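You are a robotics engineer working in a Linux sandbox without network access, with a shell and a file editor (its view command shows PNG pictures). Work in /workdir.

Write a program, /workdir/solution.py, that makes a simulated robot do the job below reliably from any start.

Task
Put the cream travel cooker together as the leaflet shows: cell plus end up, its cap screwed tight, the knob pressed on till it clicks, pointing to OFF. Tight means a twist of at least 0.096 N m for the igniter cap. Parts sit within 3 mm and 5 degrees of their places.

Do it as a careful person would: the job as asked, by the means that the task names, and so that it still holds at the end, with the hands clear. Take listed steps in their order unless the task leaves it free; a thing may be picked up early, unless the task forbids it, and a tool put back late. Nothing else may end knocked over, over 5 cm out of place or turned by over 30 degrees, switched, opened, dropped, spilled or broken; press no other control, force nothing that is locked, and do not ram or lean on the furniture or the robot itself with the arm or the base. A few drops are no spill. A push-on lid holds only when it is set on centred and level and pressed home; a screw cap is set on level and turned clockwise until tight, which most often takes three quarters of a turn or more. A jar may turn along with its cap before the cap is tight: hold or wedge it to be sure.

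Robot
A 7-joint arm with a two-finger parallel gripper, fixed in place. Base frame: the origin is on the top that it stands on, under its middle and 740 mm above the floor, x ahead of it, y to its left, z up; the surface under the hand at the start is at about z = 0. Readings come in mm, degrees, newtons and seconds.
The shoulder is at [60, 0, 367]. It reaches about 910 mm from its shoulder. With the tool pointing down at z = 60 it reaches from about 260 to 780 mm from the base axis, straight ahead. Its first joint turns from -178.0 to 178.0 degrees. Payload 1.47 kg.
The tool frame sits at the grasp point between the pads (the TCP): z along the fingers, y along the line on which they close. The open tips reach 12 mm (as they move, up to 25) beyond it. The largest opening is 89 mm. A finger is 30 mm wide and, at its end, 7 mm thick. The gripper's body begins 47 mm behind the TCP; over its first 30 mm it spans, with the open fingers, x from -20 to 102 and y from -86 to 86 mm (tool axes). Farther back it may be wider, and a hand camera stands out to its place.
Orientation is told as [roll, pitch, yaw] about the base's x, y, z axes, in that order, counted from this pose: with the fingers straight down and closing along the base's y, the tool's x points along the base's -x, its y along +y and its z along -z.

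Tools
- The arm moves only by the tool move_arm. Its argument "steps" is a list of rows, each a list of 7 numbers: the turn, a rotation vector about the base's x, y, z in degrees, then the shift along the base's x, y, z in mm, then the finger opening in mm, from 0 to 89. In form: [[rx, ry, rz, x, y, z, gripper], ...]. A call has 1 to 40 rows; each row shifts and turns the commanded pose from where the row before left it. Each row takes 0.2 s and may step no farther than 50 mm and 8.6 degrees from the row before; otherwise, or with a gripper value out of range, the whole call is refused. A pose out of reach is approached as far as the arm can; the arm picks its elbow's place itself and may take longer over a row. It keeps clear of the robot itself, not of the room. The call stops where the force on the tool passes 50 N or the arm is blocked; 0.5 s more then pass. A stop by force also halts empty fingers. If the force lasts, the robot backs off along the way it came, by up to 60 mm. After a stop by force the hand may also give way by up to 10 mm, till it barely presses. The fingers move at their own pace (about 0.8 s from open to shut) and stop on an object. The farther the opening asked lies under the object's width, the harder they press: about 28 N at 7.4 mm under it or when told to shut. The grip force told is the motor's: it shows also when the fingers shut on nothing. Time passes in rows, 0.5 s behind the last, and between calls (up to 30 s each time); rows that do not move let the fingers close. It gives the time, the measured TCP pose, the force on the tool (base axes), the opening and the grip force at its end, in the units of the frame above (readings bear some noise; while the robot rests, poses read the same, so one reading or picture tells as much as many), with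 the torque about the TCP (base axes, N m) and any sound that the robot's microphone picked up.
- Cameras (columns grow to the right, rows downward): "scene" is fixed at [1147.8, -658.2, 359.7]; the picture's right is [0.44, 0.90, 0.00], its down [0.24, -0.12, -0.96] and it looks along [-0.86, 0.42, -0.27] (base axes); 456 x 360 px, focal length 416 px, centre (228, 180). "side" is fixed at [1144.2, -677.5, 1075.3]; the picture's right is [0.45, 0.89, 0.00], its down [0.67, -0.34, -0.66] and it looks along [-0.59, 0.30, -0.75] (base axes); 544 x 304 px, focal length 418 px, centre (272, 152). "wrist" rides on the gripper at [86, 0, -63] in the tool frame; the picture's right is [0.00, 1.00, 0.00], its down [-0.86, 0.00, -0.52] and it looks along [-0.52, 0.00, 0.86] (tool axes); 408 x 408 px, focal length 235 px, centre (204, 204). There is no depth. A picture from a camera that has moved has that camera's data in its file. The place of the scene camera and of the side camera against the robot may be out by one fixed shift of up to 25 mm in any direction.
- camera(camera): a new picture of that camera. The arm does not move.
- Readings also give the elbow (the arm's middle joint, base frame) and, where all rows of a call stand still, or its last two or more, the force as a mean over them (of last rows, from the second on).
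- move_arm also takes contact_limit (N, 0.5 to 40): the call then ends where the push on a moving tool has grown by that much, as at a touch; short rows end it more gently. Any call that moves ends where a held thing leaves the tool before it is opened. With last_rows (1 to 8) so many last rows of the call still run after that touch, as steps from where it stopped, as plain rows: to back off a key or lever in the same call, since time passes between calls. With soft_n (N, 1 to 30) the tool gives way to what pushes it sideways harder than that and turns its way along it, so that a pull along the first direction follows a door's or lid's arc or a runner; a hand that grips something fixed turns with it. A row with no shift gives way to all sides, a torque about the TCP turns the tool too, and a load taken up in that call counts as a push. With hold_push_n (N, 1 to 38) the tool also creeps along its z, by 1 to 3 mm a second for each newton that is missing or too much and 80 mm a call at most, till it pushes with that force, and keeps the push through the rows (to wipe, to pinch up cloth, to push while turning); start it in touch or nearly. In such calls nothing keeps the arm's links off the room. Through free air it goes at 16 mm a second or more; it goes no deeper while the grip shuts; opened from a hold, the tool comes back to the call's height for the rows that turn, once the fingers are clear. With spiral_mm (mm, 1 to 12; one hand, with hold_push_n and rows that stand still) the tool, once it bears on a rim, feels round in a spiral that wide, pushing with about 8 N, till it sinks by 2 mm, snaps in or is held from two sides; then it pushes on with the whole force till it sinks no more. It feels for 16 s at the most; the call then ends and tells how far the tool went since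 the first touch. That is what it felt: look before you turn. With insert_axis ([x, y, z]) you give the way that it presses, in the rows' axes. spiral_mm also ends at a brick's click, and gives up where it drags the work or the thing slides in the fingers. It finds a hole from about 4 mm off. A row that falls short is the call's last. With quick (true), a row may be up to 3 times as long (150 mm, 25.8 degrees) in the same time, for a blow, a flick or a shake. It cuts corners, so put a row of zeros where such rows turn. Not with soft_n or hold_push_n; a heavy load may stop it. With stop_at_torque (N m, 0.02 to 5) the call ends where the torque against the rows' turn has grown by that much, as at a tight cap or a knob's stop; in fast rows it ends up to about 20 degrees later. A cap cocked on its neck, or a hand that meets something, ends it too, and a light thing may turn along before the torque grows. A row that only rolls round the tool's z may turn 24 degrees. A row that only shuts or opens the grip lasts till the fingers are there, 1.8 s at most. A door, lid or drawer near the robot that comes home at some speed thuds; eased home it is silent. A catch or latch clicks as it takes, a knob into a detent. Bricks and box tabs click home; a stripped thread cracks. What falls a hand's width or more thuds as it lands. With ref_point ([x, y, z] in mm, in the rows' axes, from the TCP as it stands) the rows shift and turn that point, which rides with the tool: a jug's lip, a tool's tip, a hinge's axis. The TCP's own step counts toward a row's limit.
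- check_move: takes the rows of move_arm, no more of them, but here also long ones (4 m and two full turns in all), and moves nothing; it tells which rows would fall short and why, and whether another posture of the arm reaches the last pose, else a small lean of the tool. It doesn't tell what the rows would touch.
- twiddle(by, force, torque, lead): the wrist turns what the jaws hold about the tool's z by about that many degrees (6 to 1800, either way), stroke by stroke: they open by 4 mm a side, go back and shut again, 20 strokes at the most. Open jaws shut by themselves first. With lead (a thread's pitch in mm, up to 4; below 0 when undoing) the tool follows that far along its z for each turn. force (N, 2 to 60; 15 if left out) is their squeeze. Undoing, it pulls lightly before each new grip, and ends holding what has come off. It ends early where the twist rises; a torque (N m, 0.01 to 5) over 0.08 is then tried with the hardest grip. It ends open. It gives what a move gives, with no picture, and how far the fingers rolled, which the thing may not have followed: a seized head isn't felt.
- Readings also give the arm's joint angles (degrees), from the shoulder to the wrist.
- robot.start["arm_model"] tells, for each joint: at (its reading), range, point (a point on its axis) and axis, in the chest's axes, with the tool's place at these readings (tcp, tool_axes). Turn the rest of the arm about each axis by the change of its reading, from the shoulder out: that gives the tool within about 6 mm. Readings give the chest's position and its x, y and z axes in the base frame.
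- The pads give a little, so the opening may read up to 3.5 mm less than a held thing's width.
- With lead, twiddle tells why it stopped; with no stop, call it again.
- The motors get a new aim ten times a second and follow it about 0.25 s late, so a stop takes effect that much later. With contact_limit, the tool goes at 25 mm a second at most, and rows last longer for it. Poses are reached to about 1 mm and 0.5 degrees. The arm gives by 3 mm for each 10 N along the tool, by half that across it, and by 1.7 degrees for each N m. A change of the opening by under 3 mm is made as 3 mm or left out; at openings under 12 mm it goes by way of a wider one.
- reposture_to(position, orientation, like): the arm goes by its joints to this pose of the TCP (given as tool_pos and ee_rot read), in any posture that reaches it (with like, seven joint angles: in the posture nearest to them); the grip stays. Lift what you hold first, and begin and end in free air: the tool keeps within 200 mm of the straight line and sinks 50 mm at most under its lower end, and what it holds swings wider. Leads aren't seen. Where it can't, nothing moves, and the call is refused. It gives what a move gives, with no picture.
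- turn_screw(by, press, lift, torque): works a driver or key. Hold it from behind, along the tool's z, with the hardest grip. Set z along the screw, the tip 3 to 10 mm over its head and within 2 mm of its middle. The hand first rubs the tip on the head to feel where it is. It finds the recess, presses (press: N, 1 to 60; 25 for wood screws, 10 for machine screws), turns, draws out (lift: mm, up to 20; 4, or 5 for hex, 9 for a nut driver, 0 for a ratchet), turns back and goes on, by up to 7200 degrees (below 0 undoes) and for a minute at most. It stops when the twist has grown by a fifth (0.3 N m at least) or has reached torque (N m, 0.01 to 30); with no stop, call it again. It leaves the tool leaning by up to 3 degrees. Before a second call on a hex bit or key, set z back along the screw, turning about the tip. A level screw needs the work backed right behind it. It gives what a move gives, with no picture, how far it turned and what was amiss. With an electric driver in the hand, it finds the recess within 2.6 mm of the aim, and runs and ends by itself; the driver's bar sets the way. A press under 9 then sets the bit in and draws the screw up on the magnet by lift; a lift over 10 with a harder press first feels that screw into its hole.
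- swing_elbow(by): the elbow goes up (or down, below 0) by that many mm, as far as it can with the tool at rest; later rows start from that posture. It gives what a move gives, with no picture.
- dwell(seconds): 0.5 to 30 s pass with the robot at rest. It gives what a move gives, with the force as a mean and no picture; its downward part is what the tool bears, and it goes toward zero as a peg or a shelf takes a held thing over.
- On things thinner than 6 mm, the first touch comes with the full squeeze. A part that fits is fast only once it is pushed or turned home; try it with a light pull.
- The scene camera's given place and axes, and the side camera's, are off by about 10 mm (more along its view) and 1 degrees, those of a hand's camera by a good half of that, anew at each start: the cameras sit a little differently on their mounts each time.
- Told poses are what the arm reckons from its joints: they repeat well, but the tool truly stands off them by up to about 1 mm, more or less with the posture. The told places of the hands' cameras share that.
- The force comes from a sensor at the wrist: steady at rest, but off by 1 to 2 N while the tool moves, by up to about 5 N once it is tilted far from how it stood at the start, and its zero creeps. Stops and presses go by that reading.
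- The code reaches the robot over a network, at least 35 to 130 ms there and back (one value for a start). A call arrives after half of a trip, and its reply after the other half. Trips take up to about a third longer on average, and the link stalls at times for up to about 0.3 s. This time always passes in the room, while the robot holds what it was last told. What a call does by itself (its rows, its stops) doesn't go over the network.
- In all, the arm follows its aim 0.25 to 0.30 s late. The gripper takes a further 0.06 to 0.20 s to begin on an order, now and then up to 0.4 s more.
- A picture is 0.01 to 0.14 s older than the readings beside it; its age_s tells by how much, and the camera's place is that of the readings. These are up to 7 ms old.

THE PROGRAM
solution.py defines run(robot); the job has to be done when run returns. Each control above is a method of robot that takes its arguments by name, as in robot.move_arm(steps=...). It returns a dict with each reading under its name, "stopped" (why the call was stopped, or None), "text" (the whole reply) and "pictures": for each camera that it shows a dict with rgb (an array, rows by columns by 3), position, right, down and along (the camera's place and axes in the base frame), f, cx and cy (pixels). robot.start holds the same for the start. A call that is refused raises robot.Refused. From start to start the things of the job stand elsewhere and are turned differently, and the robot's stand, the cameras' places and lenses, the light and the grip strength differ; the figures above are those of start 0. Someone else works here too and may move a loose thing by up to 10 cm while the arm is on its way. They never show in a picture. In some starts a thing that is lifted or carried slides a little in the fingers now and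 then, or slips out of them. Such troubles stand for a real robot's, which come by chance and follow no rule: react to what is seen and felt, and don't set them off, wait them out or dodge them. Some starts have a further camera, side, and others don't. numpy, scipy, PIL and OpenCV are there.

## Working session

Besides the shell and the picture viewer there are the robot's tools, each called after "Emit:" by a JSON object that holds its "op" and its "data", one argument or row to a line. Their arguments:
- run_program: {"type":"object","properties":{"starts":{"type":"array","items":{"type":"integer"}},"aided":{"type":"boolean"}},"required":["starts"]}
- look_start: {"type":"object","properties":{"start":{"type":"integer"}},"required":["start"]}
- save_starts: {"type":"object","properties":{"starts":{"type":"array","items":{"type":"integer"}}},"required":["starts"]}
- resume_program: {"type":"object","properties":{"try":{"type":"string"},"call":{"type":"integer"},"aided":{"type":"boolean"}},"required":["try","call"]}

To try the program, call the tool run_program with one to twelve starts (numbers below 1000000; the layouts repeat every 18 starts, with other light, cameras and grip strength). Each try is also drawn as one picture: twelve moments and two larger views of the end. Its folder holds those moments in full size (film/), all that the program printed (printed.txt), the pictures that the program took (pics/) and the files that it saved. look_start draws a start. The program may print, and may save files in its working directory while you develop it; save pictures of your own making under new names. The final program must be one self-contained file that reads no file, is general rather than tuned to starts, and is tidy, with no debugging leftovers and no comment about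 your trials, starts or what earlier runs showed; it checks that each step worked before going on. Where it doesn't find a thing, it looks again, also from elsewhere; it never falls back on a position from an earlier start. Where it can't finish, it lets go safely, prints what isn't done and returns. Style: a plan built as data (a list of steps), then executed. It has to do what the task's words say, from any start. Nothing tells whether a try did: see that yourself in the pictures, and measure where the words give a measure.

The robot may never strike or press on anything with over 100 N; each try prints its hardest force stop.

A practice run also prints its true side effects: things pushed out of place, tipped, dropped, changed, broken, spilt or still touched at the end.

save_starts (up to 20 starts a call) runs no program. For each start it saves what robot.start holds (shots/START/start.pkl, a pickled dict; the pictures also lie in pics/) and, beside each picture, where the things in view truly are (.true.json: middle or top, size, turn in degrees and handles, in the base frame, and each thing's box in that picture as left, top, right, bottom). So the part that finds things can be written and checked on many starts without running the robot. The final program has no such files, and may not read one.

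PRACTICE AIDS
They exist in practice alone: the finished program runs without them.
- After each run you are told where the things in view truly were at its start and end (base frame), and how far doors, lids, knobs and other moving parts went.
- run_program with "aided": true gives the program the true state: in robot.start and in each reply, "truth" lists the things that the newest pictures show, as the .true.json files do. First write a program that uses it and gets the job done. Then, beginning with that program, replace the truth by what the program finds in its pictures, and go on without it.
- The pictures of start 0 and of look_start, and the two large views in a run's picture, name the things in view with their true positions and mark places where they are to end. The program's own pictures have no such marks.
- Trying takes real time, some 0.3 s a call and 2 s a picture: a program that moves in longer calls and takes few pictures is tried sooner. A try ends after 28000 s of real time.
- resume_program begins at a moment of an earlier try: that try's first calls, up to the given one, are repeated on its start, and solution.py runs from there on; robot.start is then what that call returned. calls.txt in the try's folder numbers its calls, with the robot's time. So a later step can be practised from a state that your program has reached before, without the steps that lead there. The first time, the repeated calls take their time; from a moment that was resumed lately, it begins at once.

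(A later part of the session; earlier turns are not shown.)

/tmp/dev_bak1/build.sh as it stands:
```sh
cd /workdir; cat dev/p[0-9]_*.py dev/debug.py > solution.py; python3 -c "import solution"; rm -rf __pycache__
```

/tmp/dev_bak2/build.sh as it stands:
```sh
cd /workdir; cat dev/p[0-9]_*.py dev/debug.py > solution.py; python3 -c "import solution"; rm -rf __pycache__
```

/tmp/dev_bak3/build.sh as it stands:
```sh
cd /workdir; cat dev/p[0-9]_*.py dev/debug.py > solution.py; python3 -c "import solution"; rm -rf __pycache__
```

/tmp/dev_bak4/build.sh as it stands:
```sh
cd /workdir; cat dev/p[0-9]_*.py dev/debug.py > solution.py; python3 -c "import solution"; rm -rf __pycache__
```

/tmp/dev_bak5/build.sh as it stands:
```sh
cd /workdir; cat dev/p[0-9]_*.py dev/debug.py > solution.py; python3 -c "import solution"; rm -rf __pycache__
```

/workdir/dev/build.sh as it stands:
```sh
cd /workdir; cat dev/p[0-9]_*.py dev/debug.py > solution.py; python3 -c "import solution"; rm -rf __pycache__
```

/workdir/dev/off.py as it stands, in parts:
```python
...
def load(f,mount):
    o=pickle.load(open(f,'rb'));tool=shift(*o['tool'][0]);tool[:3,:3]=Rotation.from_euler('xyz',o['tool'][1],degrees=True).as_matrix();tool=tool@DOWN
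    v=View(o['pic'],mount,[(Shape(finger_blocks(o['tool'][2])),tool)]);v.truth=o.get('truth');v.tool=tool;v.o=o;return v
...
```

Emit:
{"op": "run_program", "data": {
  "starts": [54,55,56,57,58,59,60,61,62,63,64,65]
}}

```text
start 54: the program ran to its end; ended at 579 s after 313 calls; force stops 0; side effects: none; picture: runs/023_start54/film.png
truly, at the start (base frame, mm): cream travel cooker middle [316.0, -312.0, 42.0], turned -7.0 degrees; steel spill bowl middle [561.0, -279.0, 21.0], turned 1.0 degrees; grey burner middle [697.0, -256.0, 27.0], turned -130.0 degrees; brass flame crown middle [674.0, -341.0, 14.0], turned 1.0 degrees; black trivet middle [8.0, -337.0, 35.0], turned 27.0 degrees; igniter cell middle [524.0, -402.0, 33.0], turned 1.0 degrees; igniter cap middle [606.0, -416.0, 16.0], turned 91.0 degrees; red gas knob middle [667.0, -409.0, 15.0], turned 51.0 degrees; first draining tray middle [8.0, -337.0, 6.0], turned 15.0 degrees
truly, at the end (base frame, mm): cream travel cooker middle [316.0, -312.0, 42.0], turned -7.0 degrees; steel spill bowl middle [281.0, -319.0, 71.0], turned -38.0 degrees; grey burner middle [283.0, -319.0, 77.0], turned -166.0 degrees; brass flame crown middle [282.0, -319.0, 103.0], turned -22.0 degrees; black trivet middle [283.0, -320.0, 101.0], turned 83.0 degrees; igniter cell middle [418.0, -281.0, 65.0], turned 16.0 degrees; igniter cap middle [417.0, -281.0, 82.0], turned 83.0 degrees; red gas knob middle [669.0, -407.0, 15.0], turned 66.0 degrees; second draining tray middle [602.0, -327.0, 6.0], turned 1.0 degrees; cell holder middle [525.0, -402.0, 15.0], turned 1.0 degrees; cooker leaflet middle [493.0, 10.0, 133.0], turned 14.0 degrees
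screw the cap on tight: the cap has moved
press the knob on, pointing to OFF: the cooker had to be found anew
press the knob on, pointing to OFF: the knob did not go into its seat
press the knob on, pointing to OFF: the knob met something over its seat
press the knob on, pointing to OFF: the knob met something over its seat
press the knob on, pointing to OFF: the knob met something over its seat
press the knob on, pointing to OFF: the knob met something over its seat
press the knob on, pointing to OFF: the knob met something over its seat
Not done: press the knob on, pointing to OFF; take the hand away

start 55: the program ran to its end; ended at 486 s after 266 calls; force stops 0; side effects: none; picture: runs/023_start55/film.png
truly, at the start (base frame, mm): cream travel cooker middle [581.0, -112.0, 42.0], turned 35.0 degrees; steel spill bowl middle [366.0, 17.0, 21.0], turned 145.0 degrees; grey burner middle [259.0, 66.0, 27.0], turned 145.0 degrees; brass flame crown middle [311.0, 133.0, 14.0], turned 145.0 degrees; black trivet middle [801.0, -305.0, 35.0], turned 157.0 degrees; igniter cell middle [468.0, 96.0, 33.0], turned 145.0 degrees; igniter cap middle [414.0, 134.0, 16.0], turned 145.0 degrees; red gas knob middle [379.0, 180.0, 15.0], turned -40.0 degrees; cooker leaflet middle [350.0, -339.0, 133.0], turned 127.0 degrees; cell holder middle [468.0, 96.0, 15.0], turned 145.0 degrees; second draining tray middle [361.0, 80.0, 6.0], turned 145.0 degrees
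truly, at the end (base frame, mm): cream travel cooker middle [581.0, -112.0, 42.0], turned 35.0 degrees; steel spill bowl middle [561.0, -139.0, 71.0], turned 117.0 degrees; grey burner middle [561.0, -141.0, 77.0], turned 106.0 degrees; brass flame crown middle [561.0, -140.0, 103.0], turned 135.0 degrees; black trivet middle [561.0, -140.0, 101.0], turned 125.0 degrees; igniter cell middle [635.0, -21.0, 65.0], turned 135.0 degrees; igniter cap middle [634.0, -21.0, 82.0], turned 106.0 degrees; red gas knob middle [699.0, -113.0, 83.0], turned 35.0 degrees; first draining tray middle [801.0, -305.0, 6.0], turned 145.0 degrees; cell holder middle [468.0, 96.0, 15.0], turned 145.0 degrees; cooker leaflet middle [350.0, -339.0, 133.0], turned 127.0 degrees; second draining tray middle [361.0, 80.0, 6.0], turned 145.0 degrees
The cooker is put together.

start 56: the program ran to its end; ended at 565 s after 297 calls; force stops 0; side effects: none; picture: runs/023_start56/film.png
truly, at the start (base frame, mm): cream travel cooker middle [380.0, -388.0, 42.0], turned -170.0 degrees; steel spill bowl middle [274.0, -142.0, 21.0], turned 93.0 degrees; grey burner middle [246.0, -28.0, 27.0], turned 93.0 degrees; brass flame crown middle [331.0, -26.0, 14.0], turned 93.0 degrees; black trivet middle [354.0, -701.0, 35.0], turned 106.0 degrees; igniter cell middle [399.0, -173.0, 33.0], turned 93.0 degrees; igniter cap middle [395.0, -107.0, 16.0], turned 93.0 degrees; red gas knob middle [399.0, -30.0, 15.0], turned 143.0 degrees; cooker leaflet middle [46.0, -485.0, 133.0], turned 90.0 degrees; cell holder middle [399.0, -173.0, 15.0], turned 93.0 degrees
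truly, at the end (base frame, mm): cream travel cooker middle [380.0, -388.0, 42.0], turned -170.0 degrees; steel spill bowl middle [411.0, -371.0, 71.0], turned 117.0 degrees; grey burner middle [410.0, -371.0, 77.0], turned 53.0 degrees; brass flame crown middle [410.0, -371.0, 103.0], turned 103.0 degrees; black trivet middle [411.0, -372.0, 101.0], turned -169.0 degrees; igniter cell middle [294.0, -448.0, 65.0], turned 90.0 degrees; igniter cap middle [293.0, -448.0, 82.0], turned 43.0 degrees; red gas knob middle [273.0, -337.0, 83.0], turned -171.0 degrees; cell holder middle [399.0, -173.0, 15.0], turned 93.0 degrees; first draining tray middle [354.0, -701.0, 6.0], turned 94.0 degrees; cooker leaflet middle [46.0, -485.0, 133.0], turned 90.0 degrees; second draining tray middle [320.0, -99.0, 6.0], turned 93.0 degrees
set the burner on the jet: stopped in row 5: the held thing left the tool; the commanded pose is now the measured one
The cooker is put together.

start 57: the program ran to its end; ended at 536 s after 287 calls; force stops 0; side effects: none; picture: runs/023_start57/film.png
truly, at the start (base frame, mm): cream travel cooker middle [618.0, -66.0, 42.0], turned 46.0 degrees; steel spill bowl middle [351.0, 24.0, 21.0], turned 142.0 degrees; grey burner middle [247.0, 78.0, 27.0], turned 142.0 degrees; brass flame crown middle [301.0, 143.0, 14.0], turned 142.0 degrees; black trivet middle [795.0, -305.0, 35.0], turned 136.0 degrees; igniter cell middle [457.0, 98.0, 33.0], turned 142.0 degrees; igniter cap middle [405.0, 139.0, 16.0], turned 142.0 degrees; red gas knob middle [349.0, 192.0, 15.0], turned -168.0 degrees; cooker leaflet middle [371.0, -382.0, 133.0], turned 125.0 degrees; second draining tray middle [349.0, 87.0, 6.0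], turned 142.0 degrees; cell holder middle [457.0, 98.0, 15.0], turned 142.0 degrees
truly, at the end (base frame, mm): cream travel cooker middle [617.0, -66.0, 42.0], turned 46.0 degrees; steel spill bowl middle [602.0, -96.0, 71.0], turned 129.0 degrees; grey burner middle [603.0, -97.0, 77.0], turned 113.0 degrees; brass flame crown middle [604.0, -97.0, 103.0], turned 143.0 degrees; black trivet middle [603.0, -98.0, 101.0], turned 136.0 degrees; igniter cell middle [651.0, 34.0, 65.0], turned 130.0 degrees; igniter cap middle [652.0, 34.0, 82.0], turned 121.0 degrees; red gas knob middle [734.0, -44.0, 83.0], turned 46.0 degrees; first draining tray middle [795.0, -305.0, 6.0], turned 124.0 degrees; cell holder middle [456.0, 98.0, 15.0], turned 142.0 degrees
The cooker is put together.

start 58: the program ran to its end; ended at 790 s after 420 calls; force stops 0; side effects: none; picture: runs/023_start58/film.png
truly, at the start (base frame, mm): cream travel cooker middle [568.0, -104.0, 42.0], turned 141.0 degrees; steel spill bowl middle [355.0, 24.0, 21.0], turned 138.0 degrees; grey burner middle [243.0, 103.0, 27.0], turned 158.0 degrees; brass flame crown middle [314.0, 146.0, 14.0], turned 138.0 degrees; black trivet middle [806.0, -319.0, 35.0], turned 130.0 degrees; igniter cell middle [465.0, 89.0, 33.0], turned 138.0 degrees; igniter cap middle [446.0, 149.0, 16.0], turned -85.0 degrees; red gas knob middle [386.0, 121.0, 15.0], turned 51.0 degrees; cell holder middle [465.0, 89.0, 15.0], turned 138.0 degrees; second draining tray middle [357.0, 86.0, 6.0], turned 138.0 degrees
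truly, at the end (base frame, mm): cream travel cooker middle [568.0, -105.0, 42.0], turned 141.0 degrees; steel spill bowl middle [600.0, -116.0, 71.0], turned 113.0 degrees; grey burner middle [601.0, -117.0, 77.0], turned 91.0 degrees; brass flame crown middle [601.0, -118.0, 103.0], turned 135.0 degrees; black trivet middle [601.0, -117.0, 101.0], turned 141.0 degrees; igniter cell middle [466.0, -77.0, 65.0], turned 113.0 degrees; igniter cap middle [466.0, -78.0, 82.0], turned -140.0 degrees; red gas knob middle [538.0, 10.0, 83.0], turned 141.0 degrees; cell holder middle [466.0, 89.0, 15.0], turned 138.0 degrees; cooker leaflet middle [364.0, -341.0, 133.0], turned 131.0 degrees; first draining tray middle [806.0, -320.0, 6.0], turned 118.0 degrees; second draining tray middle [357.0, 86.0, 6.0], turned 138.0 degrees
find the cooker: the views of the cooker do not agree
find the cooker: the views of the cooker do not agree
find the cooker: the views of the cooker do not agree
find the cooker: the views of the cooker do not agree
set the burner on the jet: stopped in row 5: the held thing left the tool; the commanded pose is now the measured one
The cooker is put together.

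start 59: the program ran to its end; ended at 550 s after 294 calls; force stops 0; side effects: none; picture: runs/023_start59/film.png
truly, at the start (base frame, mm): cream travel cooker middle [580.0, -105.0, 42.0], turned 130.0 degrees; steel spill bowl middle [326.0, 3.0, 21.0], turned 134.0 degrees; grey burner middle [230.0, 70.0, 27.0], turned 134.0 degrees; brass flame crown middle [293.0, 127.0, 14.0], turned 134.0 degrees; black trivet middle [775.0, -363.0, 35.0], turned 158.0 degrees; igniter cell middle [440.0, 62.0, 33.0], turned 134.0 degrees; igniter cap middle [406.0, 130.0, 16.0], turned -61.0 degrees; red gas knob middle [346.0, 170.0, 15.0], turned -176.0 degrees; cell holder middle [440.0, 62.0, 15.0], turned 134.0 degrees; second draining tray middle [332.0, 65.0, 6.0], turned 134.0 degrees
truly, at the end (base frame, mm): cream travel cooker middle [580.0, -105.0, 42.0], turned 130.0 degrees; steel spill bowl middle [609.0, -123.0, 71.0], turned 145.0 degrees; grey burner middle [610.0, -124.0, 77.0], turned 99.0 degrees; brass flame crown middle [611.0, -124.0, 103.0], turned 114.0 degrees; black trivet middle [610.0, -124.0, 101.0], turned -140.0 degrees; igniter cell middle [485.0, -59.0, 65.0], turned 119.0 degrees; igniter cap middle [485.0, -60.0, 82.0], turned -104.0 degrees; red gas knob middle [572.0, 13.0, 83.0], turned 131.0 degrees; cell holder middle [440.0, 62.0, 15.0], turned 134.0 degrees; cooker leaflet middle [329.0, -280.0, 133.0], turned 134.0 degrees; first draining tray middle [775.0, -363.0, 6.0], turned 146.0 degrees; second draining tray middle [332.0, 65.0, 6.0], turned 134.0 degrees
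The cooker is put together.

start 60: the program ran to its end; ended at 606 s after 301 calls; force stops 0; side effects: none; picture: runs/023_start60/film.png
truly, at the start (base frame, mm): cream travel cooker middle [311.0, -275.0, 42.0], turned 88.0 degrees; steel spill bowl middle [266.0, -26.0, 21.0], turned 86.0 degrees; grey burner middle [253.0, 91.0, 27.0], turned 86.0 degrees; brass flame crown middle [334.0, 96.0, 14.0], turned -103.0 degrees; black trivet middle [322.0, -605.0, 35.0], turned 102.0 degrees; igniter cell middle [386.0, -72.0, 33.0], turned 86.0 degrees; igniter cap middle [412.0, 10.0, 16.0], turned 15.0 degrees; red gas knob middle [424.0, 95.0, 15.0], turned 157.0 degrees; cooker leaflet middle [28.0, -394.0, 133.0], turned 86.0 degrees; first draining tray middle [322.0, -605.0, 6.0], turned 90.0 degrees
truly, at the end (base frame, mm): cream travel cooker middle [311.0, -276.0, 42.0], turned 88.0 degrees; steel spill bowl middle [320.0, -309.0, 71.0], turned -52.0 degrees; grey burner middle [321.0, -309.0, 77.0], turned 15.0 degrees; brass flame crown middle [321.0, -310.0, 103.0], turned 132.0 degrees; black trivet middle [321.0, -310.0, 101.0], turned 90.0 degrees; igniter cell middle [270.0, -178.0, 65.0], turned 59.0 degrees; igniter cap middle [270.0, -178.0, 82.0], turned 51.0 degrees; red gas knob middle [383.0, -182.0, 83.0], turned 87.0 degrees; cell holder middle [387.0, -72.0, 15.0], turned 86.0 degrees; cooker leaflet middle [28.0, -394.0, 133.0], turned 86.0 degrees; first draining tray middle [322.0, -605.0, 6.0], turned 90.0 degrees; second draining tray middle [317.0, 11.0, 6.0], turned 86.0 degrees
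set the burner on the jet: stopped in row 4: the held thing left the tool; the commanded pose is now the measured one
The cooker is put together.

start 61: the program ran to its end; ended at 508 s after 278 calls; force stops 0; side effects: none; picture: runs/023_start61/film.png
truly, at the start (base frame, mm): cream travel cooker middle [328.0, -419.0, 42.0], turned 91.0 degrees; steel spill bowl middle [279.0, -180.0, 21.0], turned 94.0 degrees; grey burner middle [249.0, -67.0, 27.0], turned 94.0 degrees; brass flame crown middle [334.0, -64.0, 14.0], turned 94.0 degrees; black trivet middle [298.0, -728.0, 35.0], turned 118.0 degrees; igniter cell middle [404.0, -209.0, 33.0], turned 94.0 degrees; igniter cap middle [406.0, -136.0, 16.0], turned -7.0 degrees; red gas knob middle [405.0, -43.0, 15.0], turned -124.0 degrees; cell holder middle [404.0, -209.0, 15.0], turned 94.0 degrees; second draining tray middle [324.0, -137.0, 6.0], turned 94.0 degrees; cooker leaflet middle [1.0, -546.0, 133.0], turned 82.0 degrees
truly, at the end (base frame, mm): cream travel cooker middle [328.0, -419.0, 42.0], turned 91.0 degrees; steel spill bowl middle [340.0, -451.0, 71.0], turned 64.0 degrees; grey burner middle [340.0, -452.0, 77.0], turned 50.0 degrees; brass flame crown middle [340.0, -452.0, 103.0], turned 109.0 degrees; black trivet middle [341.0, -452.0, 101.0], turned 91.0 degrees; igniter cell middle [281.0, -324.0, 65.0], turned 77.0 degrees; igniter cap middle [282.0, -324.0, 82.0], turned -65.0 degrees; red gas knob middle [394.0, -321.0, 83.0], turned 91.0 degrees; cell holder middle [404.0, -210.0, 15.0], turned 94.0 degrees; first draining tray middle [298.0, -729.0, 6.0], turned 106.0 degrees; cooker leaflet middle [1.0, -546.0, 133.0], turned 82.0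 degrees; second draining tray middle [324.0, -137.0, 6.0], turned 94.0 degrees
The cooker is put together.

start 62: the program ran to its end; ended at 420 s after 212 calls; force stops 0; side effects: none; picture: runs/023_start62/film.png
truly, at the start (base frame, mm): cream travel cooker middle [600.0, -46.0, 42.0], turned -135.0 degrees; steel spill bowl middle [348.0, 9.0, 21.0], turned 134.0 degrees; grey burner middle [234.0, 92.0, 27.0], turned 45.0 degrees; brass flame crown middle [316.0, 134.0, 14.0], turned 134.0 degrees; black trivet middle [749.0, -346.0, 35.0], turned 136.0 degrees; igniter cell middle [463.0, 66.0, 33.0], turned 134.0 degrees; igniter cap middle [417.0, 114.0, 16.0], turned 134.0 degrees; red gas knob middle [370.0, 175.0, 15.0], turned -176.0 degrees; cooker leaflet middle [320.0, -345.0, 133.0], turned 145.0 degrees
truly, at the end (base frame, mm): cream travel cooker middle [600.0, -46.0, 42.0], turned -135.0 degrees; steel spill bowl middle [616.0, -16.0, 71.0], turned 149.0 degrees; grey burner middle [616.0, -15.0, 77.0], turned 15.0 degrees; brass flame crown middle [421.0, 126.0, 14.0], turned -142.0 degrees; black trivet middle [749.0, -346.0, 35.0], turned 136.0 degrees; igniter cell middle [463.0, 66.0, 33.0], turned 134.0 degrees; igniter cap middle [459.0, 101.0, 16.0], turned 74.0 degrees; red gas knob middle [370.0, 176.0, 15.0], turned -176.0 degrees; cell holder middle [463.0, 66.0, 15.0], turned 134.0 degrees; second draining tray middle [355.0, 71.0, 6.0], turned 134.0 degrees
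set the spill bowl into the well: the bowl has moved
set the flame crown on top: stopped in row 6: the held thing left the tool; the commanded pose is now the measured one
set the flame crown on top: the fingers met something on their way in
set the flame crown on top: the fingers met something on their way in
set the flame crown on top: the fingers met something on their way in
set the flame crown on top: the fingers met something on their way in
set the flame crown on top: the fingers met something on their way in
set the flame crown on top: the fingers met something on their way in
Not done: set the flame crown on top; set the trivet on the deck; put the cell in, plus end up; screw the cap on tight; press the knob on, pointing to OFF; take the hand away

start 63: the program ran to its end; ended at 510 s after 270 calls; force stops 0; side effects: none; picture: runs/023_start63/film.png
truly, at the start (base frame, mm): cream travel cooker middle [328.0, -422.0, 42.0], turned 176.0 degrees; steel spill bowl middle [237.0, -176.0, 21.0], turned 92.0 degrees; grey burner middle [211.0, -61.0, 27.0], turned 92.0 degrees; brass flame crown middle [296.0, -62.0, 14.0], turned 92.0 degrees; black trivet middle [320.0, -732.0, 35.0], turned 98.0 degrees; igniter cell middle [361.0, -209.0, 33.0], turned 92.0 degrees; igniter cap middle [334.0, -123.0, 16.0], turned 10.0 degrees; red gas knob middle [381.0, -64.0, 15.0], turned 119.0 degrees; cell holder middle [361.0, -209.0, 15.0], turned 92.0 degrees; second draining tray middle [284.0, -134.0, 6.0], turned 92.0 degrees
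truly, at the end (base frame, mm): cream travel cooker middle [328.0, -422.0, 42.0], turned 176.0 degrees; steel spill bowl middle [362.0, -412.0, 71.0], turned 120.0 degrees; grey burner middle [362.0, -414.0, 77.0], turned 58.0 degrees; brass flame crown middle [362.0, -414.0, 103.0], turned 103.0 degrees; black trivet middle [362.0, -414.0, 101.0], turned 86.0 degrees; igniter cell middle [230.0, -461.0, 65.0], turned 79.0 degrees; igniter cap middle [230.0, -460.0, 82.0], turned -29.0 degrees; red gas knob middle [237.0, -347.0, 83.0], turned 175.0 degrees; cell holder middle [361.0, -209.0, 15.0], turned 92.0 degrees; cooker leaflet middle [17.0, -385.0, 133.0], turned 88.0 degrees; first draining tray middle [320.0, -733.0, 6.0], turned 86.0 degrees; second draining tray middle [284.0, -134.0, 6.0], turned 92.0 degrees
The cooker is put together.

start 64: the program ran to its end; ended at 640 s after 309 calls; force stops 0; side effects: none; picture: runs/023_start64/film.png
truly, at the start (base frame, mm): cream travel cooker middle [324.0, -397.0, 42.0], turned 94.0 degrees; steel spill bowl middle [273.0, -155.0, 21.0], turned 91.0 degrees; grey burner middle [225.0, -38.0, 27.0], turned 91.0 degrees; brass flame crown middle [334.0, -42.0, 14.0], turned 91.0 degrees; black trivet middle [301.0, -699.0, 35.0], turned 108.0 degrees; igniter cell middle [397.0, -190.0, 33.0], turned 91.0 degrees; igniter cap middle [418.0, -111.0, 16.0], turned -138.0 degrees; red gas knob middle [416.0, -41.0, 15.0], turned 96.0 degrees; cell holder middle [397.0, -190.0, 15.0], turned 91.0 degrees; second draining tray middle [320.0, -114.0, 6.0], turned 91.0 degrees
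truly, at the end (base frame, mm): cream travel cooker middle [324.0, -397.0, 42.0], turned 94.0 degrees; steel spill bowl middle [338.0, -429.0, 71.0], turned 80.0 degrees; grey burner middle [337.0, -429.0, 77.0], turned 50.0 degrees; brass flame crown middle [338.0, -430.0, 103.0], turned 109.0 degrees; black trivet middle [338.0, -430.0, 101.0], turned -176.0 degrees; igniter cell middle [273.0, -303.0, 65.0], turned 57.0 degrees; igniter cap middle [273.0, -304.0, 82.0], turned 62.0 degrees; red gas knob middle [386.0, -296.0, 83.0], turned 93.0 degrees; cell holder middle [397.0, -190.0, 15.0], turned 91.0 degrees; first draining tray middle [302.0, -699.0, 6.0], turned 96.0 degrees; cooker leaflet middle [3.0, -350.0, 133.0], turned 76.0 degrees; second draining tray middle [320.0, -114.0, 6.0], turned 91.0 degrees
screw the cap on tight: the cap is not where it was
The cooker is put together.

start 65: the program ran to its end; ended at 507 s after 278 calls; force stops 0; side effects: none; picture: runs/023_start65/film.png
truly, at the start (base frame, mm): cream travel cooker middle [310.0, -395.0, 42.0], turned 91.0 degrees; steel spill bowl middle [229.0, -137.0, 21.0], turned 84.0 degrees; grey burner middle [218.0, -20.0, 27.0], turned 84.0 degrees; brass flame crown middle [302.0, -32.0, 14.0], turned 84.0 degrees; black trivet middle [297.0, -688.0, 35.0], turned 113.0 degrees; igniter cell middle [347.0, -187.0, 33.0], turned 84.0 degrees; igniter cap middle [354.0, -121.0, 16.0], turned 84.0 degrees; red gas knob middle [378.0, -26.0, 15.0], turned 112.0 degrees; cooker leaflet middle [14.0, -452.0, 133.0], turned 86.0 degrees; cell holder middle [347.0, -187.0, 15.0], turned 84.0 degrees; second draining tray middle [280.0, -102.0, 6.0], turned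 84.0 degrees
truly, at the end (base frame, mm): cream travel cooker middle [309.0, -395.0, 42.0], turned 91.0 degrees; steel spill bowl middle [322.0, -428.0, 71.0], turned 146.0 degrees; grey burner middle [322.0, -428.0, 77.0], turned 41.0 degrees; brass flame crown middle [322.0, -429.0, 103.0], turned -34.0 degrees; black trivet middle [322.0, -429.0, 101.0], turned 92.0 degrees; igniter cell middle [264.0, -301.0, 65.0], turned 74.0 degrees; igniter cap middle [263.0, -300.0, 82.0], turned 57.0 degrees; red gas knob middle [376.0, -298.0, 83.0], turned 91.0 degrees; cell holder middle [347.0, -187.0, 15.0], turned 84.0 degrees; cooker leaflet middle [14.0, -452.0, 133.0], turned 86.0 degrees; first draining tray middle [297.0, -688.0, 6.0], turned 101.0 degrees; second draining tray middle [280.0, -102.0, 6.0], turned 84.0 degrees
The cooker is put together.
```

```bash
cd /workdir; cat dev/off.py; ls runs/023_start54 runs/023_start54/pics | head -30; ls runs/023_start54/pics | wc -l; tail -n 75 runs/023_start54/calls.txt | cut -c1-200
```

```text
import glob,os,pickle,time,sys
exec(''.join(open(f).read() for f in sorted(glob.glob('/workdir/dev/p[0-9]_*.py'))))
np.set_printoptions(precision=2,suppress=True,linewidth=200)
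NAMES=dict(bowl='steel spill bowl',burner='grey burner',crown='brass flame crown',trivet='black trivet',cell='igniter cell',cap='igniter cap',knob='red gas knob',cooker='cream travel cooker',leaflet='cooker leaflet',holder='cell holder')
def load(f,mount):
    o=pickle.load(open(f,'rb'));tool=shift(*o['tool'][0]);tool[:3,:3]=Rotation.from_euler('xyz',o['tool'][1],degrees=True).as_matrix();tool=tool@DOWN
    v=View(o['pic'],mount,[(Shape(finger_blocks(o['tool'][2])),tool)]);v.truth=o.get('truth');v.tool=tool;v.o=o;return v
def tpose(v,k):
    t=v.truth[NAMES[k]];p=shift(*t['centre'][:2],t['foot_top_z'][0])@turn(z=t['yaw'])
    return p@shift(-33,-11,0) if k=='cooker' else p@shift(0,-96,0) if k=='leaflet' else p
def draw(v,things,sc=2,others=()):
    im=cv2.resize(np.clip(v.image,0,255).astype(np.uint8)[...,::-1],None,fx=sc,fy=sc,interpolation=cv2.INTER_CUBIC).copy()
    for sh,p in things:
        P,n=v.outline(sh,p,3,True);ok=v.shows(P,others)
        for u,k in zip(v.project(P),ok):
            u=np.rint((u+.5)*sc-.5).astype(int)
            if (u>=0).all() and (u<408*sc).all(): im[u[1],u[0]]=(0,255,0) if k else (255,0,255)
    return im
import re
def mount_of(d):
    l=[x for x in open(d+'/log.txt') if '# mount' in x][-1]; n=[float(x) for x in re.findall(r'-?\d+\.\d+',l)]
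    m=Mount(); m.offset=shift(*n[:3])@turn(-n[5],n[4],n[3])
    vs=[load(f,m) for f,a in pics_of(d,'find the cooker')[-6:]]; l=[x for x in open(d+'/log.txt').read().split('# mount')[-2].splitlines() if '# cooker' in x][-1]; n=[float(x) for x in re.findall(r'-?\d+\.\d+',l)]; m.gains=white_balance(vs,shift(*n[:3])@turn(z=n[3]))
    for x in open(d+'/log.txt'):
        if '# gains' in x: m.gains=np.array(x.split()[2:5],float)
    if os.path.exists(d+'/mount.npy'): m.offset=np.load(d+'/mount.npy')
    return m
def pics_of(d,title):
    out=[];cur=None
    for l in open(d+'/log.txt'):
        if '# == ' in l: cur=l.split('== ')[1].split()
        if l.endswith(' pic\n') and title in ' '.join(cur[:-1]): out.append((d+'/v%03d.pkl'%int(l.split()[0]),cur[-1]))
    return out
def crop(v,p,r,out=300,things=()):
    c=v.project(p); h=r/v.pixel_size(p); sc=out/(2*h)
    M=np.array([[sc,0,out/2-sc*c[0]],[0,sc,out/2-sc*c[1]]]); im=cv2.warpAffine(v.o['pic']['rgb'][...,::-1].copy(),M,(out,out),flags=cv2.INTER_CUBIC)
    for sh,ps in things:
        P,n=v.outline(sh,ps,3,True)
        for u in v.project(P)@M[:,:2].T+M[:,2]: cv2.circle(im,(int(round(u[0])),int(round(u[1]))),1,(0,255,0),-1)
    return im
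def sheet(ims,n,f='/tmp/m.png'):
    ims=ims+[ims[0]*0]*(-len(ims)%n); cv2.imwrite(f,np.vstack([np.hstack(ims[i:i+n]) for i in range(0,len(ims),n)]))

PARTS={p.name:p for p in (SPILL_BOWL,GAS_BURNER,FLAME_CROWN,PAN_TRIVET,IGNITER_CELL,IGNITER_CAP,GAS_KNOB)}
MID=dict(bowl=17,burner=23,crown=10,trivet=31,cell=25,cap=12,knob=11)
def note(*a): pass
class FakeRobot:
    start=pickle.load(open('/workdir/shots/0/start.pkl','rb')); Refused=ValueError
def fake(v,skip=None):
    j=Job(FakeRobot); t=v.o['tool']; j.arm.reading=dict(tool_pos=t[0],ee_rot=t[1],finger_gap=t[2],ft_force=[0,0,0]); j.bench.cooker=tpose(v,'cooker')
    for n,p in PARTS.items():
        if n!=skip and NAMES[n] in v.truth: j.bench.record(p,tpose(v,n))
    if NAMES['holder'] in v.truth: j.bench.scenery[HOLDER]=tpose(v,'holder')@shift(z=4)
    if NAMES['leaflet'] in v.truth: j.bench.scenery[LEAFLET_BULK]=tpose(v,'leaflet')
    t=v.truth['second draining tray']; j.bench.scenery[TRAY_RIM]=shift(*t['centre'][:2])@turn(z=t['yaw']); j.bench.clearing=carry(j.bench.scenery[TRAY_RIM],[-40,48,4])
    return j
def why(v,shape,pose,others,r,out=300):
    P,n=v.outline(shape,pose,3,True); sh=v.shows(P,others); e=v.edges[(direction_of(n[sh]),*v.cells(P[sh]))]
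    pa={p:(v.paints[p][v.cells(q[v.shows(q,others)])]) for p,q in v.patches(shape,pose).items()}
    txt='%.2f n%d/%d e%.2f '%(v.likeness(shape,pose,others),sh.sum(),len(P),e.mean() if len(e) else 0)+' '.join('%s:%d:%.2f'%(k,len(x),x.mean() if len(x) else 0) for k,x in pa.items())
    p=carry(pose,shape.middle); im=crop(v,p,r,out); c=v.project(p); sc=out/(2*r/v.pixel_size(p))
    for u,w in zip((v.project(P[sh])-c)*sc+out/2,e): cv2.circle(im,(int(round(u[0])),int(round(u[1]))),1,(0,int(255*w),int(255*(1-w))),-1)
    return txt,im
runs/023_start54:
calls.txt
film
film.png
pics
printed.txt
solution.py

runs/023_start54/pics:
000_scene.json
000_scene.png
000_side.json
000_side.png
000_wrist.json
000_wrist.png
006_wrist.json
006_wrist.png
007_wrist.json
007_wrist.png
008_wrist.json
008_wrist.png
012_wrist.json
012_wrist.png
014_wrist.json
014_wrist.png
019_wrist.json
019_wrist.png
022_wrist.json
022_wrist.png
027_wrist.json
194
239 453.3 s move_arm
240 453.4 s camera
241 456.4 s move_arm
242 456.5 s camera
243 458.2 s move_arm
244 460.8 s move_arm
245 462.2 s reposture_to
246 463.4 s move_arm
247 464.5 s move_arm
248 464.6 s camera
249 473.9 s move_arm
250 476.7 s move_arm
251 479.3 s move_arm
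252 480.5 s move_arm
253 480.6 s camera
254 483.3 s move_arm
255 483.4 s camera
256 485.0 s move_arm
257 486.1 s move_arm
258 500.9 s move_arm
259 502.1 s move_arm
260 502.2 s camera
261 503.5 s move_arm
262 506.3 s move_arm
263 507.5 s move_arm
264 508.7 s move_arm
265 508.8 s camera
266 511.4 s move_arm
267 511.5 s camera
268 512.9 s move_arm
269 514.1 s move_arm
270 516.9 s move_arm
271 518.3 s move_arm
272 519.5 s move_arm
273 519.6 s camera
274 522.2 s move_arm
275 522.4 s camera
276 523.9 s move_arm
277 525.1 s move_arm
278 527.9 s move_arm
279 529.1 s move_arm
280 530.3 s move_arm
281 530.4 s camera
282 533.0 s move_arm
283 533.1 s camera
284 534.7 s move_arm
285 535.9 s move_arm
286 538.7 s move_arm
287 539.9 s move_arm
288 541.1 s move_arm
289 541.2 s camera
290 544.1 s move_arm
291 544.1 s camera
292 545.7 s move_arm
293 546.9 s move_arm
294 549.7 s move_arm
295 550.9 s move_arm
296 552.1 s move_arm
297 552.1 s camera
298 555.0 s move_arm
299 555.0 s camera
300 556.6 s move_arm
301 557.8 s move_arm
302 560.6 s move_arm
303 563.6 s move_arm
304 564.7 s swing_elbow
305 565.9 s move_arm
306 566.0 s camera
307 567.8 s move_arm
308 569.7 s move_arm
309 571.5 s move_arm
310 573.7 s move_arm
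311 575.5 s move_arm
312 576.6 s move_arm
313 579.2 s move_arm
```

View /workdir/runs/023_start54/film.png

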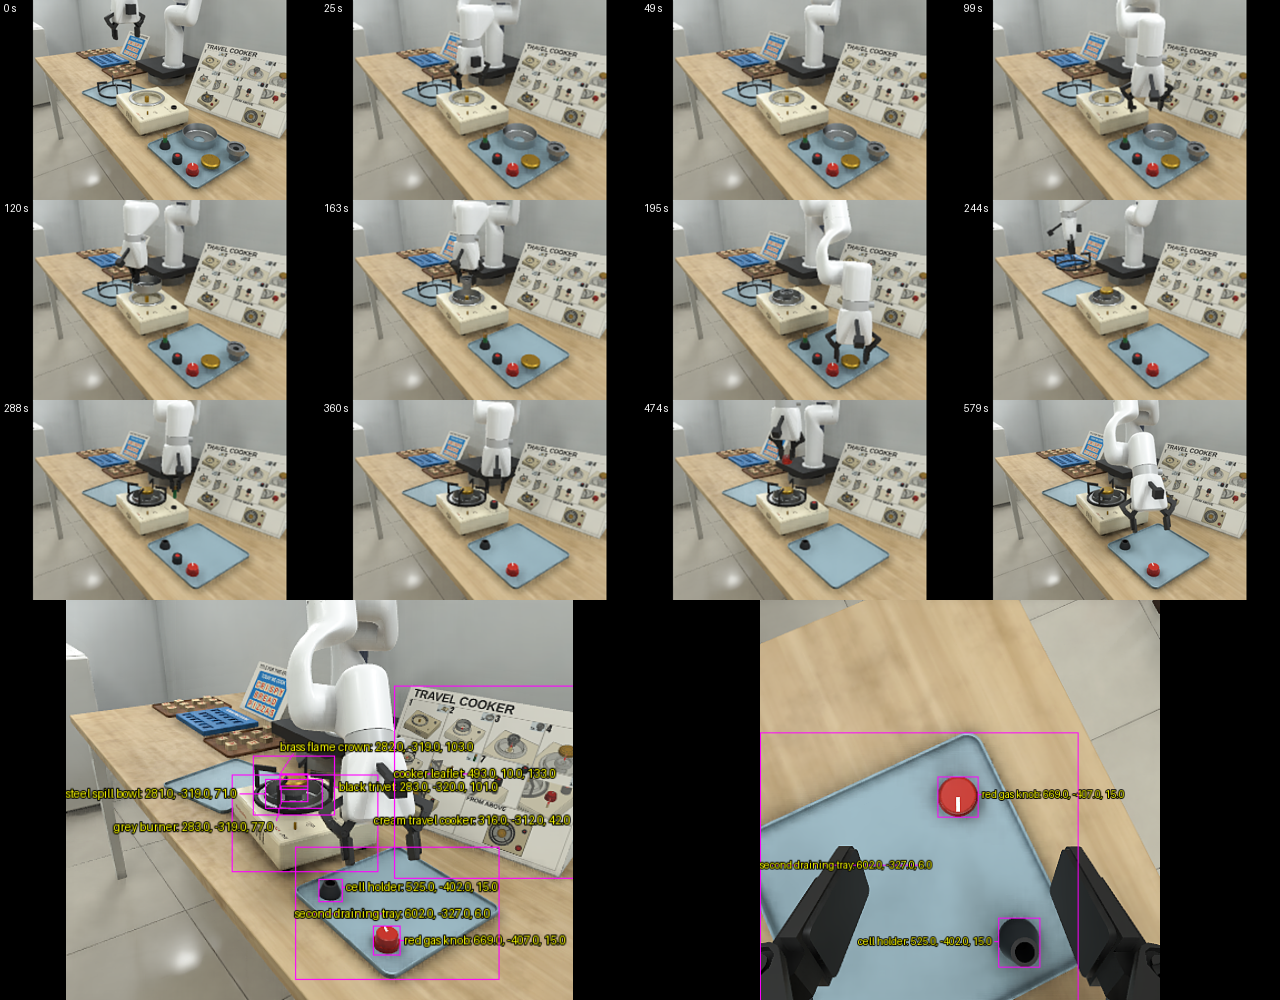

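View /workdir/runs/023_start62/film.png

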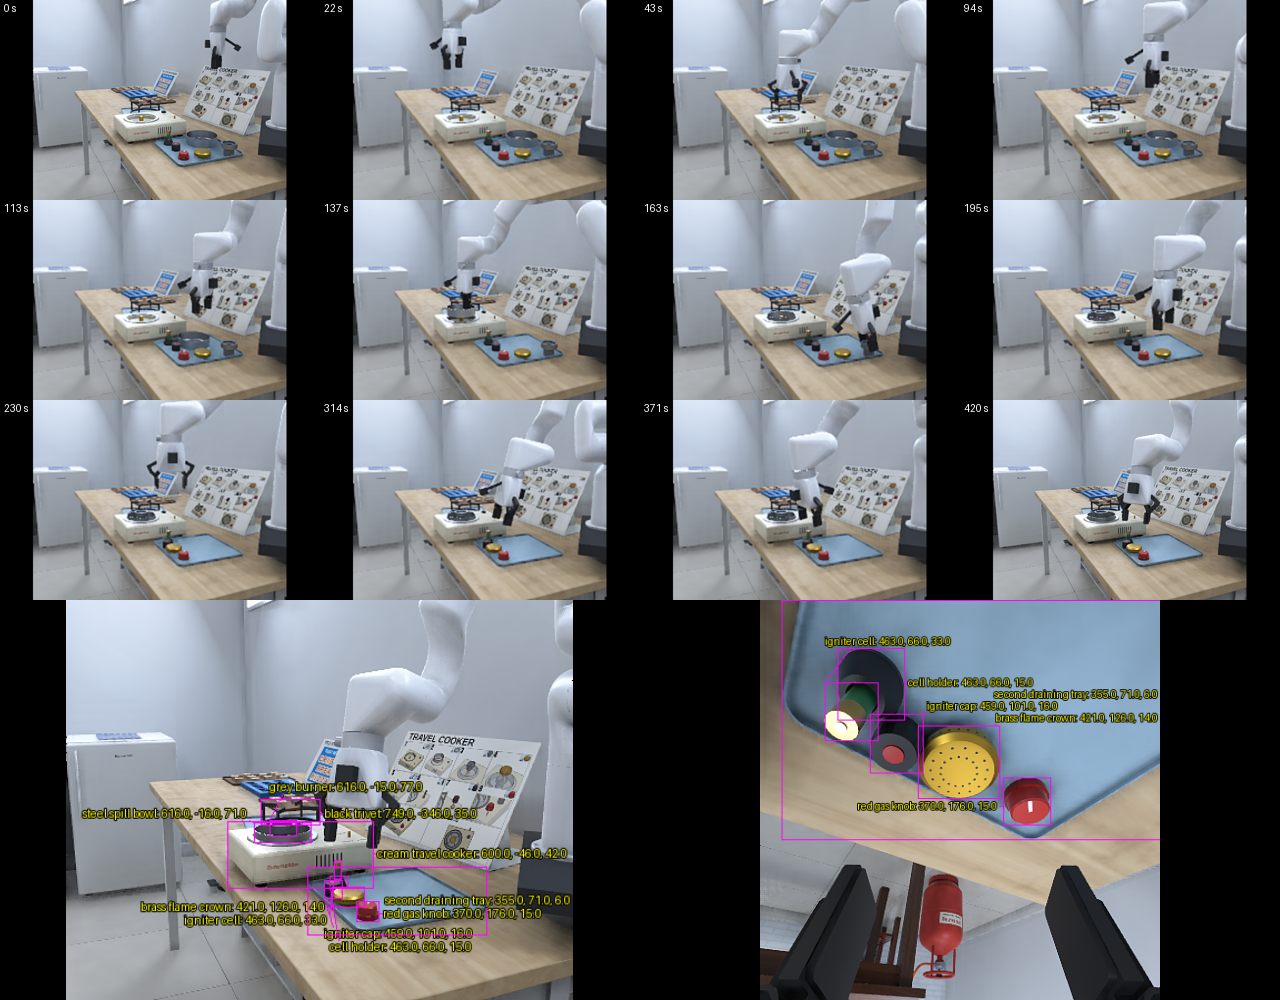

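```bash
cd /workdir && cat runs/023_start54/pics/240_wrist.json; ls runs/023_start54/pics/*.png | xargs -n1 basename | tr '\n' ' '; echo; grep camera runs/023_start54/calls.txt | awk '{print $1}' | tr '\n' ' '; echo;  grep camera runs/023_start58/calls.txt | awk '{print $1}' | tr '\n' ' '; echo; grep camera runs/023_start62/calls.txt | awk '{print $1}' | tr '\n' ' '; cat runs/023_start58/printed.txt
```

```text
000_scene.png 000_side.png 000_wrist.png 006_wrist.png 007_wrist.png 008_wrist.png 012_wrist.png 014_wrist.png 019_wrist.png 022_wrist.png 027_wrist.png 029_wrist.png 035_wrist.png 039_wrist.png 047_wrist.png 051_wrist.png 055_wrist.png 058_wrist.png 062_wrist.png 065_wrist.png 067_wrist.png 072_wrist.png 074_wrist.png 078_wrist.png 082_wrist.png 086_wrist.png 089_wrist.png 093_wrist.png 095_wrist.png 097_wrist.png 102_wrist.png 104_wrist.png 108_wrist.png 112_wrist.png 116_wrist.png 119_wrist.png 123_wrist.png 125_wrist.png 127_wrist.png 132_wrist.png 134_wrist.png 137_wrist.png 142_wrist.png 147_wrist.png 151_wrist.png 154_wrist.png 156_wrist.png 158_wrist.png 163_wrist.png 165_wrist.png 168_wrist.png 173_wrist.png 178_wrist.png 182_wrist.png 185_wrist.png 187_wrist.png 189_wrist.png 194_wrist.png 196_wrist.png 200_wrist.png 205_wrist.png 208_wrist.png 211_wrist.png 214_wrist.png 220_wrist.png 223_wrist.png 226_wrist.png 229_wrist.png 231_wrist.png 234_wrist.png 236_wrist.png 239_wrist.png 246_wrist.png 248_wrist.png 254_wrist.png 257_wrist.png 260_wrist.png 263_wrist.png 266_wrist.png 268_wrist.png 274_wrist.png 276_wrist.png 282_wrist.png 288_wrist.png 290_wrist.png 296_wrist.png 301_wrist.png 303_wrist.png 309_wrist.png 311_wrist.png 318_wrist.png 320_wrist.png 326_wrist.png 328_wrist.png 334_wrist.png 336_wrist.png 344_wrist.png 
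5 6 7 9 11 15 17 21 23 28 31 38 41 44 47 50 52 54 58 60 63 67 70 73 76 78 80 84 86 89 93 96 99 102 104 106 110 112 115 119 124 127 130 132 134 138 140 143 147 152 155 158 160 162 166 168 172 176 179 182 185 190 193 196 198 200 203 205 208 214 216 221 224 227 230 232 234 240 242 248 253 255 260 265 267 273 275 281 283 289 291 297 299 306 
5 6 7 9 11 15 21 25 27 34 35 36 38 40 44 50 54 56 63 64 65 67 69 73 79 83 85 92 93 94 96 98 102 108 112 114 121 122 123 125 127 130 134 138 140 144 147 151 156 159 162 165 167 169 173 175 178 182 185 188 191 193 195 203 207 210 213 216 219 221 223 231 233 236 240 243 246 249 251 253 259 261 264 268 271 274 277 279 281 287 289 292 296 301 304 307 309 311 315 317 322 326 331 336 339 341 343 346 348 351 357 359 364 369 372 375 377 379 382 384 389 395 397 399 413 417 420 
5 6 7 9 11 15 20 24 26 30 33 40 43 46 49 54 57 60 62 64 68 70 73 77 80 83 86 88 90 94 96 99 103 106 109 112 114 116 123 126 129 134 137 146 149 159 164 175 181 191 194 203 206 find the cooker: the views of the cooker do not agree
find the cooker: the views of the cooker do not agree
find the cooker: the views of the cooker do not agree
find the cooker: the views of the cooker do not agree
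set the burner on the jet: stopped in row 5: the held thing left the tool; the commanded pose is now the measured one
The cooker is put together.cat: runs/023_start54/pics/240_wrist.json: No such file or directory
```

```bash
cd /workdir && cat runs/023_start54/pics/274_wrist.json; cat >> dev/off.py <<'EOF'

import json
def raw(d):
    """pictures of a clean run: list of (call number, picture dict)"""
    calls=[int(l.split()[0]) for l in open(d+'/calls.txt') if 'camera' in l]; out=[]
    for c,f in zip(calls,[f for f in sorted(glob.glob(d+'/pics/*_wrist.png')) if '/000_' not in f]):
        j=json.load(open(f[:-3]+'json')); out.append((c,dict(j,rgb=cv2.imread(f)[...,::-1].copy(),file=f)))
    return out
EOF
```

```text
{"position": [397.6, -452.5, 239.4], "right": [-0.9916, 0.1286, 0.0075], "down": [0.1257, 0.9524, 0.278], "along": [0.0285, 0.2766, -0.9605], "f": 235.0, "cx": 204.0, "cy": 204.0, "age_s": 0.11}
```

```bash
cd /workdir && sh dev/build.sh
```

```text
(no output)
```

Emit:
{"op": "run_program", "data": {
  "starts": [54,58,62,64],
  "aided": true
}}

```text
start 54: the program ran to its end; ended at 586 s after 321 calls; force stops 0; side effects: none; picture: runs/024_start54/film.png
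truly, at the start (base frame, mm): cream travel cooker middle [316.0, -312.0, 42.0], turned -7.0 degrees; steel spill bowl middle [561.0, -279.0, 21.0], turned 1.0 degrees; grey burner middle [697.0, -256.0, 27.0], turned -130.0 degrees; brass flame crown middle [674.0, -341.0, 14.0], turned 1.0 degrees; black trivet middle [8.0, -337.0, 35.0], turned 27.0 degrees; igniter cell middle [524.0, -402.0, 33.0], turned 1.0 degrees; igniter cap middle [606.0, -416.0, 16.0], turned 91.0 degrees; red gas knob middle [667.0, -409.0, 15.0], turned 51.0 degrees; first draining tray middle [8.0, -337.0, 6.0], turned 15.0 degrees
truly, at the end (base frame, mm): cream travel cooker middle [316.0, -312.0, 42.0], turned -7.0 degrees; steel spill bowl middle [281.0, -319.0, 71.0], turned -38.0 degrees; grey burner middle [282.0, -319.0, 77.0], turned -167.0 degrees; brass flame crown middle [282.0, -319.0, 103.0], turned -22.0 degrees; black trivet middle [283.0, -320.0, 101.0], turned 82.0 degrees; igniter cell middle [417.0, -281.0, 65.0], turned 15.0 degrees; igniter cap middle [417.0, -281.0, 82.0], turned 85.0 degrees; red gas knob middle [402.0, -393.0, 83.0], turned -7.0 degrees; cell holder middle [524.0, -402.0, 15.0], turned 1.0 degrees; second draining tray middle [602.0, -326.0, 6.0], turned 1.0 degrees; first draining tray middle [8.0, -337.0, 6.0], turned 15.0 degrees; cooker leaflet middle [493.0, 10.0, 133.0], turned 14.0 degrees
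screw the cap on tight: the cap has moved
press the knob on, pointing to OFF: the knob met something over its seat
press the knob on, pointing to OFF: the cooker had to be found anew
press the knob on, pointing to OFF: the knob did not go into its seat
The cooker is put together.

start 58: the program ran to its end; ended at 377 s after 205 calls; force stops 0; side effects: none; picture: runs/024_start58/film.png
truly, at the start (base frame, mm): cream travel cooker middle [568.0, -104.0, 42.0], turned 141.0 degrees; steel spill bowl middle [355.0, 24.0, 21.0], turned 138.0 degrees; grey burner middle [243.0, 103.0, 27.0], turned 158.0 degrees; brass flame crown middle [314.0, 146.0, 14.0], turned 138.0 degrees; black trivet middle [806.0, -319.0, 35.0], turned 130.0 degrees; igniter cell middle [465.0, 89.0, 33.0], turned 138.0 degrees; igniter cap middle [446.0, 149.0, 16.0], turned -85.0 degrees; red gas knob middle [386.0, 121.0, 15.0], turned 51.0 degrees; cell holder middle [465.0, 89.0, 15.0], turned 138.0 degrees; second draining tray middle [357.0, 86.0, 6.0], turned 138.0 degrees
truly, at the end (base frame, mm): cream travel cooker middle [568.0, -104.0, 42.0], turned 141.0 degrees; steel spill bowl middle [355.0, 24.0, 21.0], turned 138.0 degrees; grey burner middle [243.0, 103.0, 27.0], turned 158.0 degrees; brass flame crown middle [314.0, 146.0, 14.0], turned 138.0 degrees; black trivet middle [806.0, -319.0, 35.0], turned 130.0 degrees; igniter cell middle [465.0, 89.0, 33.0], turned 138.0 degrees; igniter cap middle [446.0, 149.0, 16.0], turned -85.0 degrees; red gas knob middle [386.0, 121.0, 15.0], turned 51.0 degrees; cooker leaflet middle [364.0, -341.0, 133.0], turned 131.0 degrees; cell holder middle [465.0, 89.0, 15.0], turned 138.0 degrees
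find the cooker: the views of the cooker do not agree
find the cooker: the views of the cooker do not agree
find the cooker: the views of the cooker do not agree
find the cooker: the views of the cooker do not agree
find the cooker: the views of the cooker do not agree
find the cooker: the views of the cooker do not agree
find the cooker: the views of the cooker do not agree
Not done: find the cooker; find the parts; set the spill bowl into the well; set the burner on the jet; set the flame crown on top; set the trivet on the deck; put the cell in, plus end up; screw the cap on tight; press the knob on, pointing to OFF; take the hand away

start 62: the program ran to its end; ended at 761 s after 370 calls; force stops 0; side effects: none; picture: runs/024_start62/film.png
truly, at the start (base frame, mm): cream travel cooker middle [600.0, -46.0, 42.0], turned -135.0 degrees; steel spill bowl middle [348.0, 9.0, 21.0], turned 134.0 degrees; grey burner middle [234.0, 92.0, 27.0], turned 45.0 degrees; brass flame crown middle [316.0, 134.0, 14.0], turned 134.0 degrees; black trivet middle [749.0, -346.0, 35.0], turned 136.0 degrees; igniter cell middle [463.0, 66.0, 33.0], turned 134.0 degrees; igniter cap middle [417.0, 114.0, 16.0], turned 134.0 degrees; red gas knob middle [370.0, 175.0, 15.0], turned -176.0 degrees; cooker leaflet middle [320.0, -345.0, 133.0], turned 145.0 degrees
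truly, at the end (base frame, mm): cream travel cooker middle [600.0, -46.0, 42.0], turned -135.0 degrees; steel spill bowl middle [616.0, -14.0, 71.0], turned 117.0 degrees; grey burner middle [616.0, -15.0, 77.0], turned -7.0 degrees; brass flame crown middle [616.0, -15.0, 103.0], turned 148.0 degrees; black trivet middle [617.0, -15.0, 101.0], turned -135.0 degrees; igniter cell middle [562.0, -145.0, 65.0], turned 122.0 degrees; igniter cap middle [563.0, -145.0, 82.0], turned 91.0 degrees; red gas knob middle [483.0, -65.0, 83.0], turned -136.0 degrees; cell holder middle [463.0, 66.0, 15.0], turned 134.0 degrees; second draining tray middle [354.0, 71.0, 6.0], turned 133.0 degrees; first draining tray middle [749.0, -346.0, 6.0], turned 124.0 degrees
set the burner on the jet: stopped in row 4: the held thing left the tool; the commanded pose is now the measured one
The cooker is put together.

start 64: the program ran to its end; ended at 497 s after 270 calls; force stops 0; side effects: none; picture: runs/024_start64/film.png
truly, at the start (base frame, mm): cream travel cooker middle [324.0, -397.0, 42.0], turned 94.0 degrees; steel spill bowl middle [273.0, -155.0, 21.0], turned 91.0 degrees; grey burner middle [225.0, -38.0, 27.0], turned 91.0 degrees; brass flame crown middle [334.0, -42.0, 14.0], turned 91.0 degrees; black trivet middle [301.0, -699.0, 35.0], turned 108.0 degrees; igniter cell middle [397.0, -190.0, 33.0], turned 91.0 degrees; igniter cap middle [418.0, -111.0, 16.0], turned -138.0 degrees; red gas knob middle [416.0, -41.0, 15.0], turned 96.0 degrees; cell holder middle [397.0, -190.0, 15.0], turned 91.0 degrees; second draining tray middle [320.0, -114.0, 6.0], turned 91.0 degrees
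truly, at the end (base frame, mm): cream travel cooker middle [324.0, -396.0, 42.0], turned 94.0 degrees; steel spill bowl middle [338.0, -428.0, 71.0], turned 81.0 degrees; grey burner middle [337.0, -429.0, 77.0], turned 50.0 degrees; brass flame crown middle [337.0, -430.0, 103.0], turned 109.0 degrees; black trivet middle [338.0, -430.0, 101.0], turned -177.0 degrees; igniter cell middle [273.0, -303.0, 65.0], turned 56.0 degrees; igniter cap middle [273.0, -304.0, 82.0], turned 171.0 degrees; red gas knob middle [386.0, -296.0, 83.0], turned 93.0 degrees; cell holder middle [397.0, -190.0, 15.0], turned 91.0 degrees; first draining tray middle [302.0, -699.0, 6.0], turned 96.0 degrees; cooker leaflet middle [3.0, -350.0, 133.0], turned 76.0 degrees; second draining tray middle [320.0, -114.0, 6.0], turned 91.0 degrees
The cooker is put together.
```

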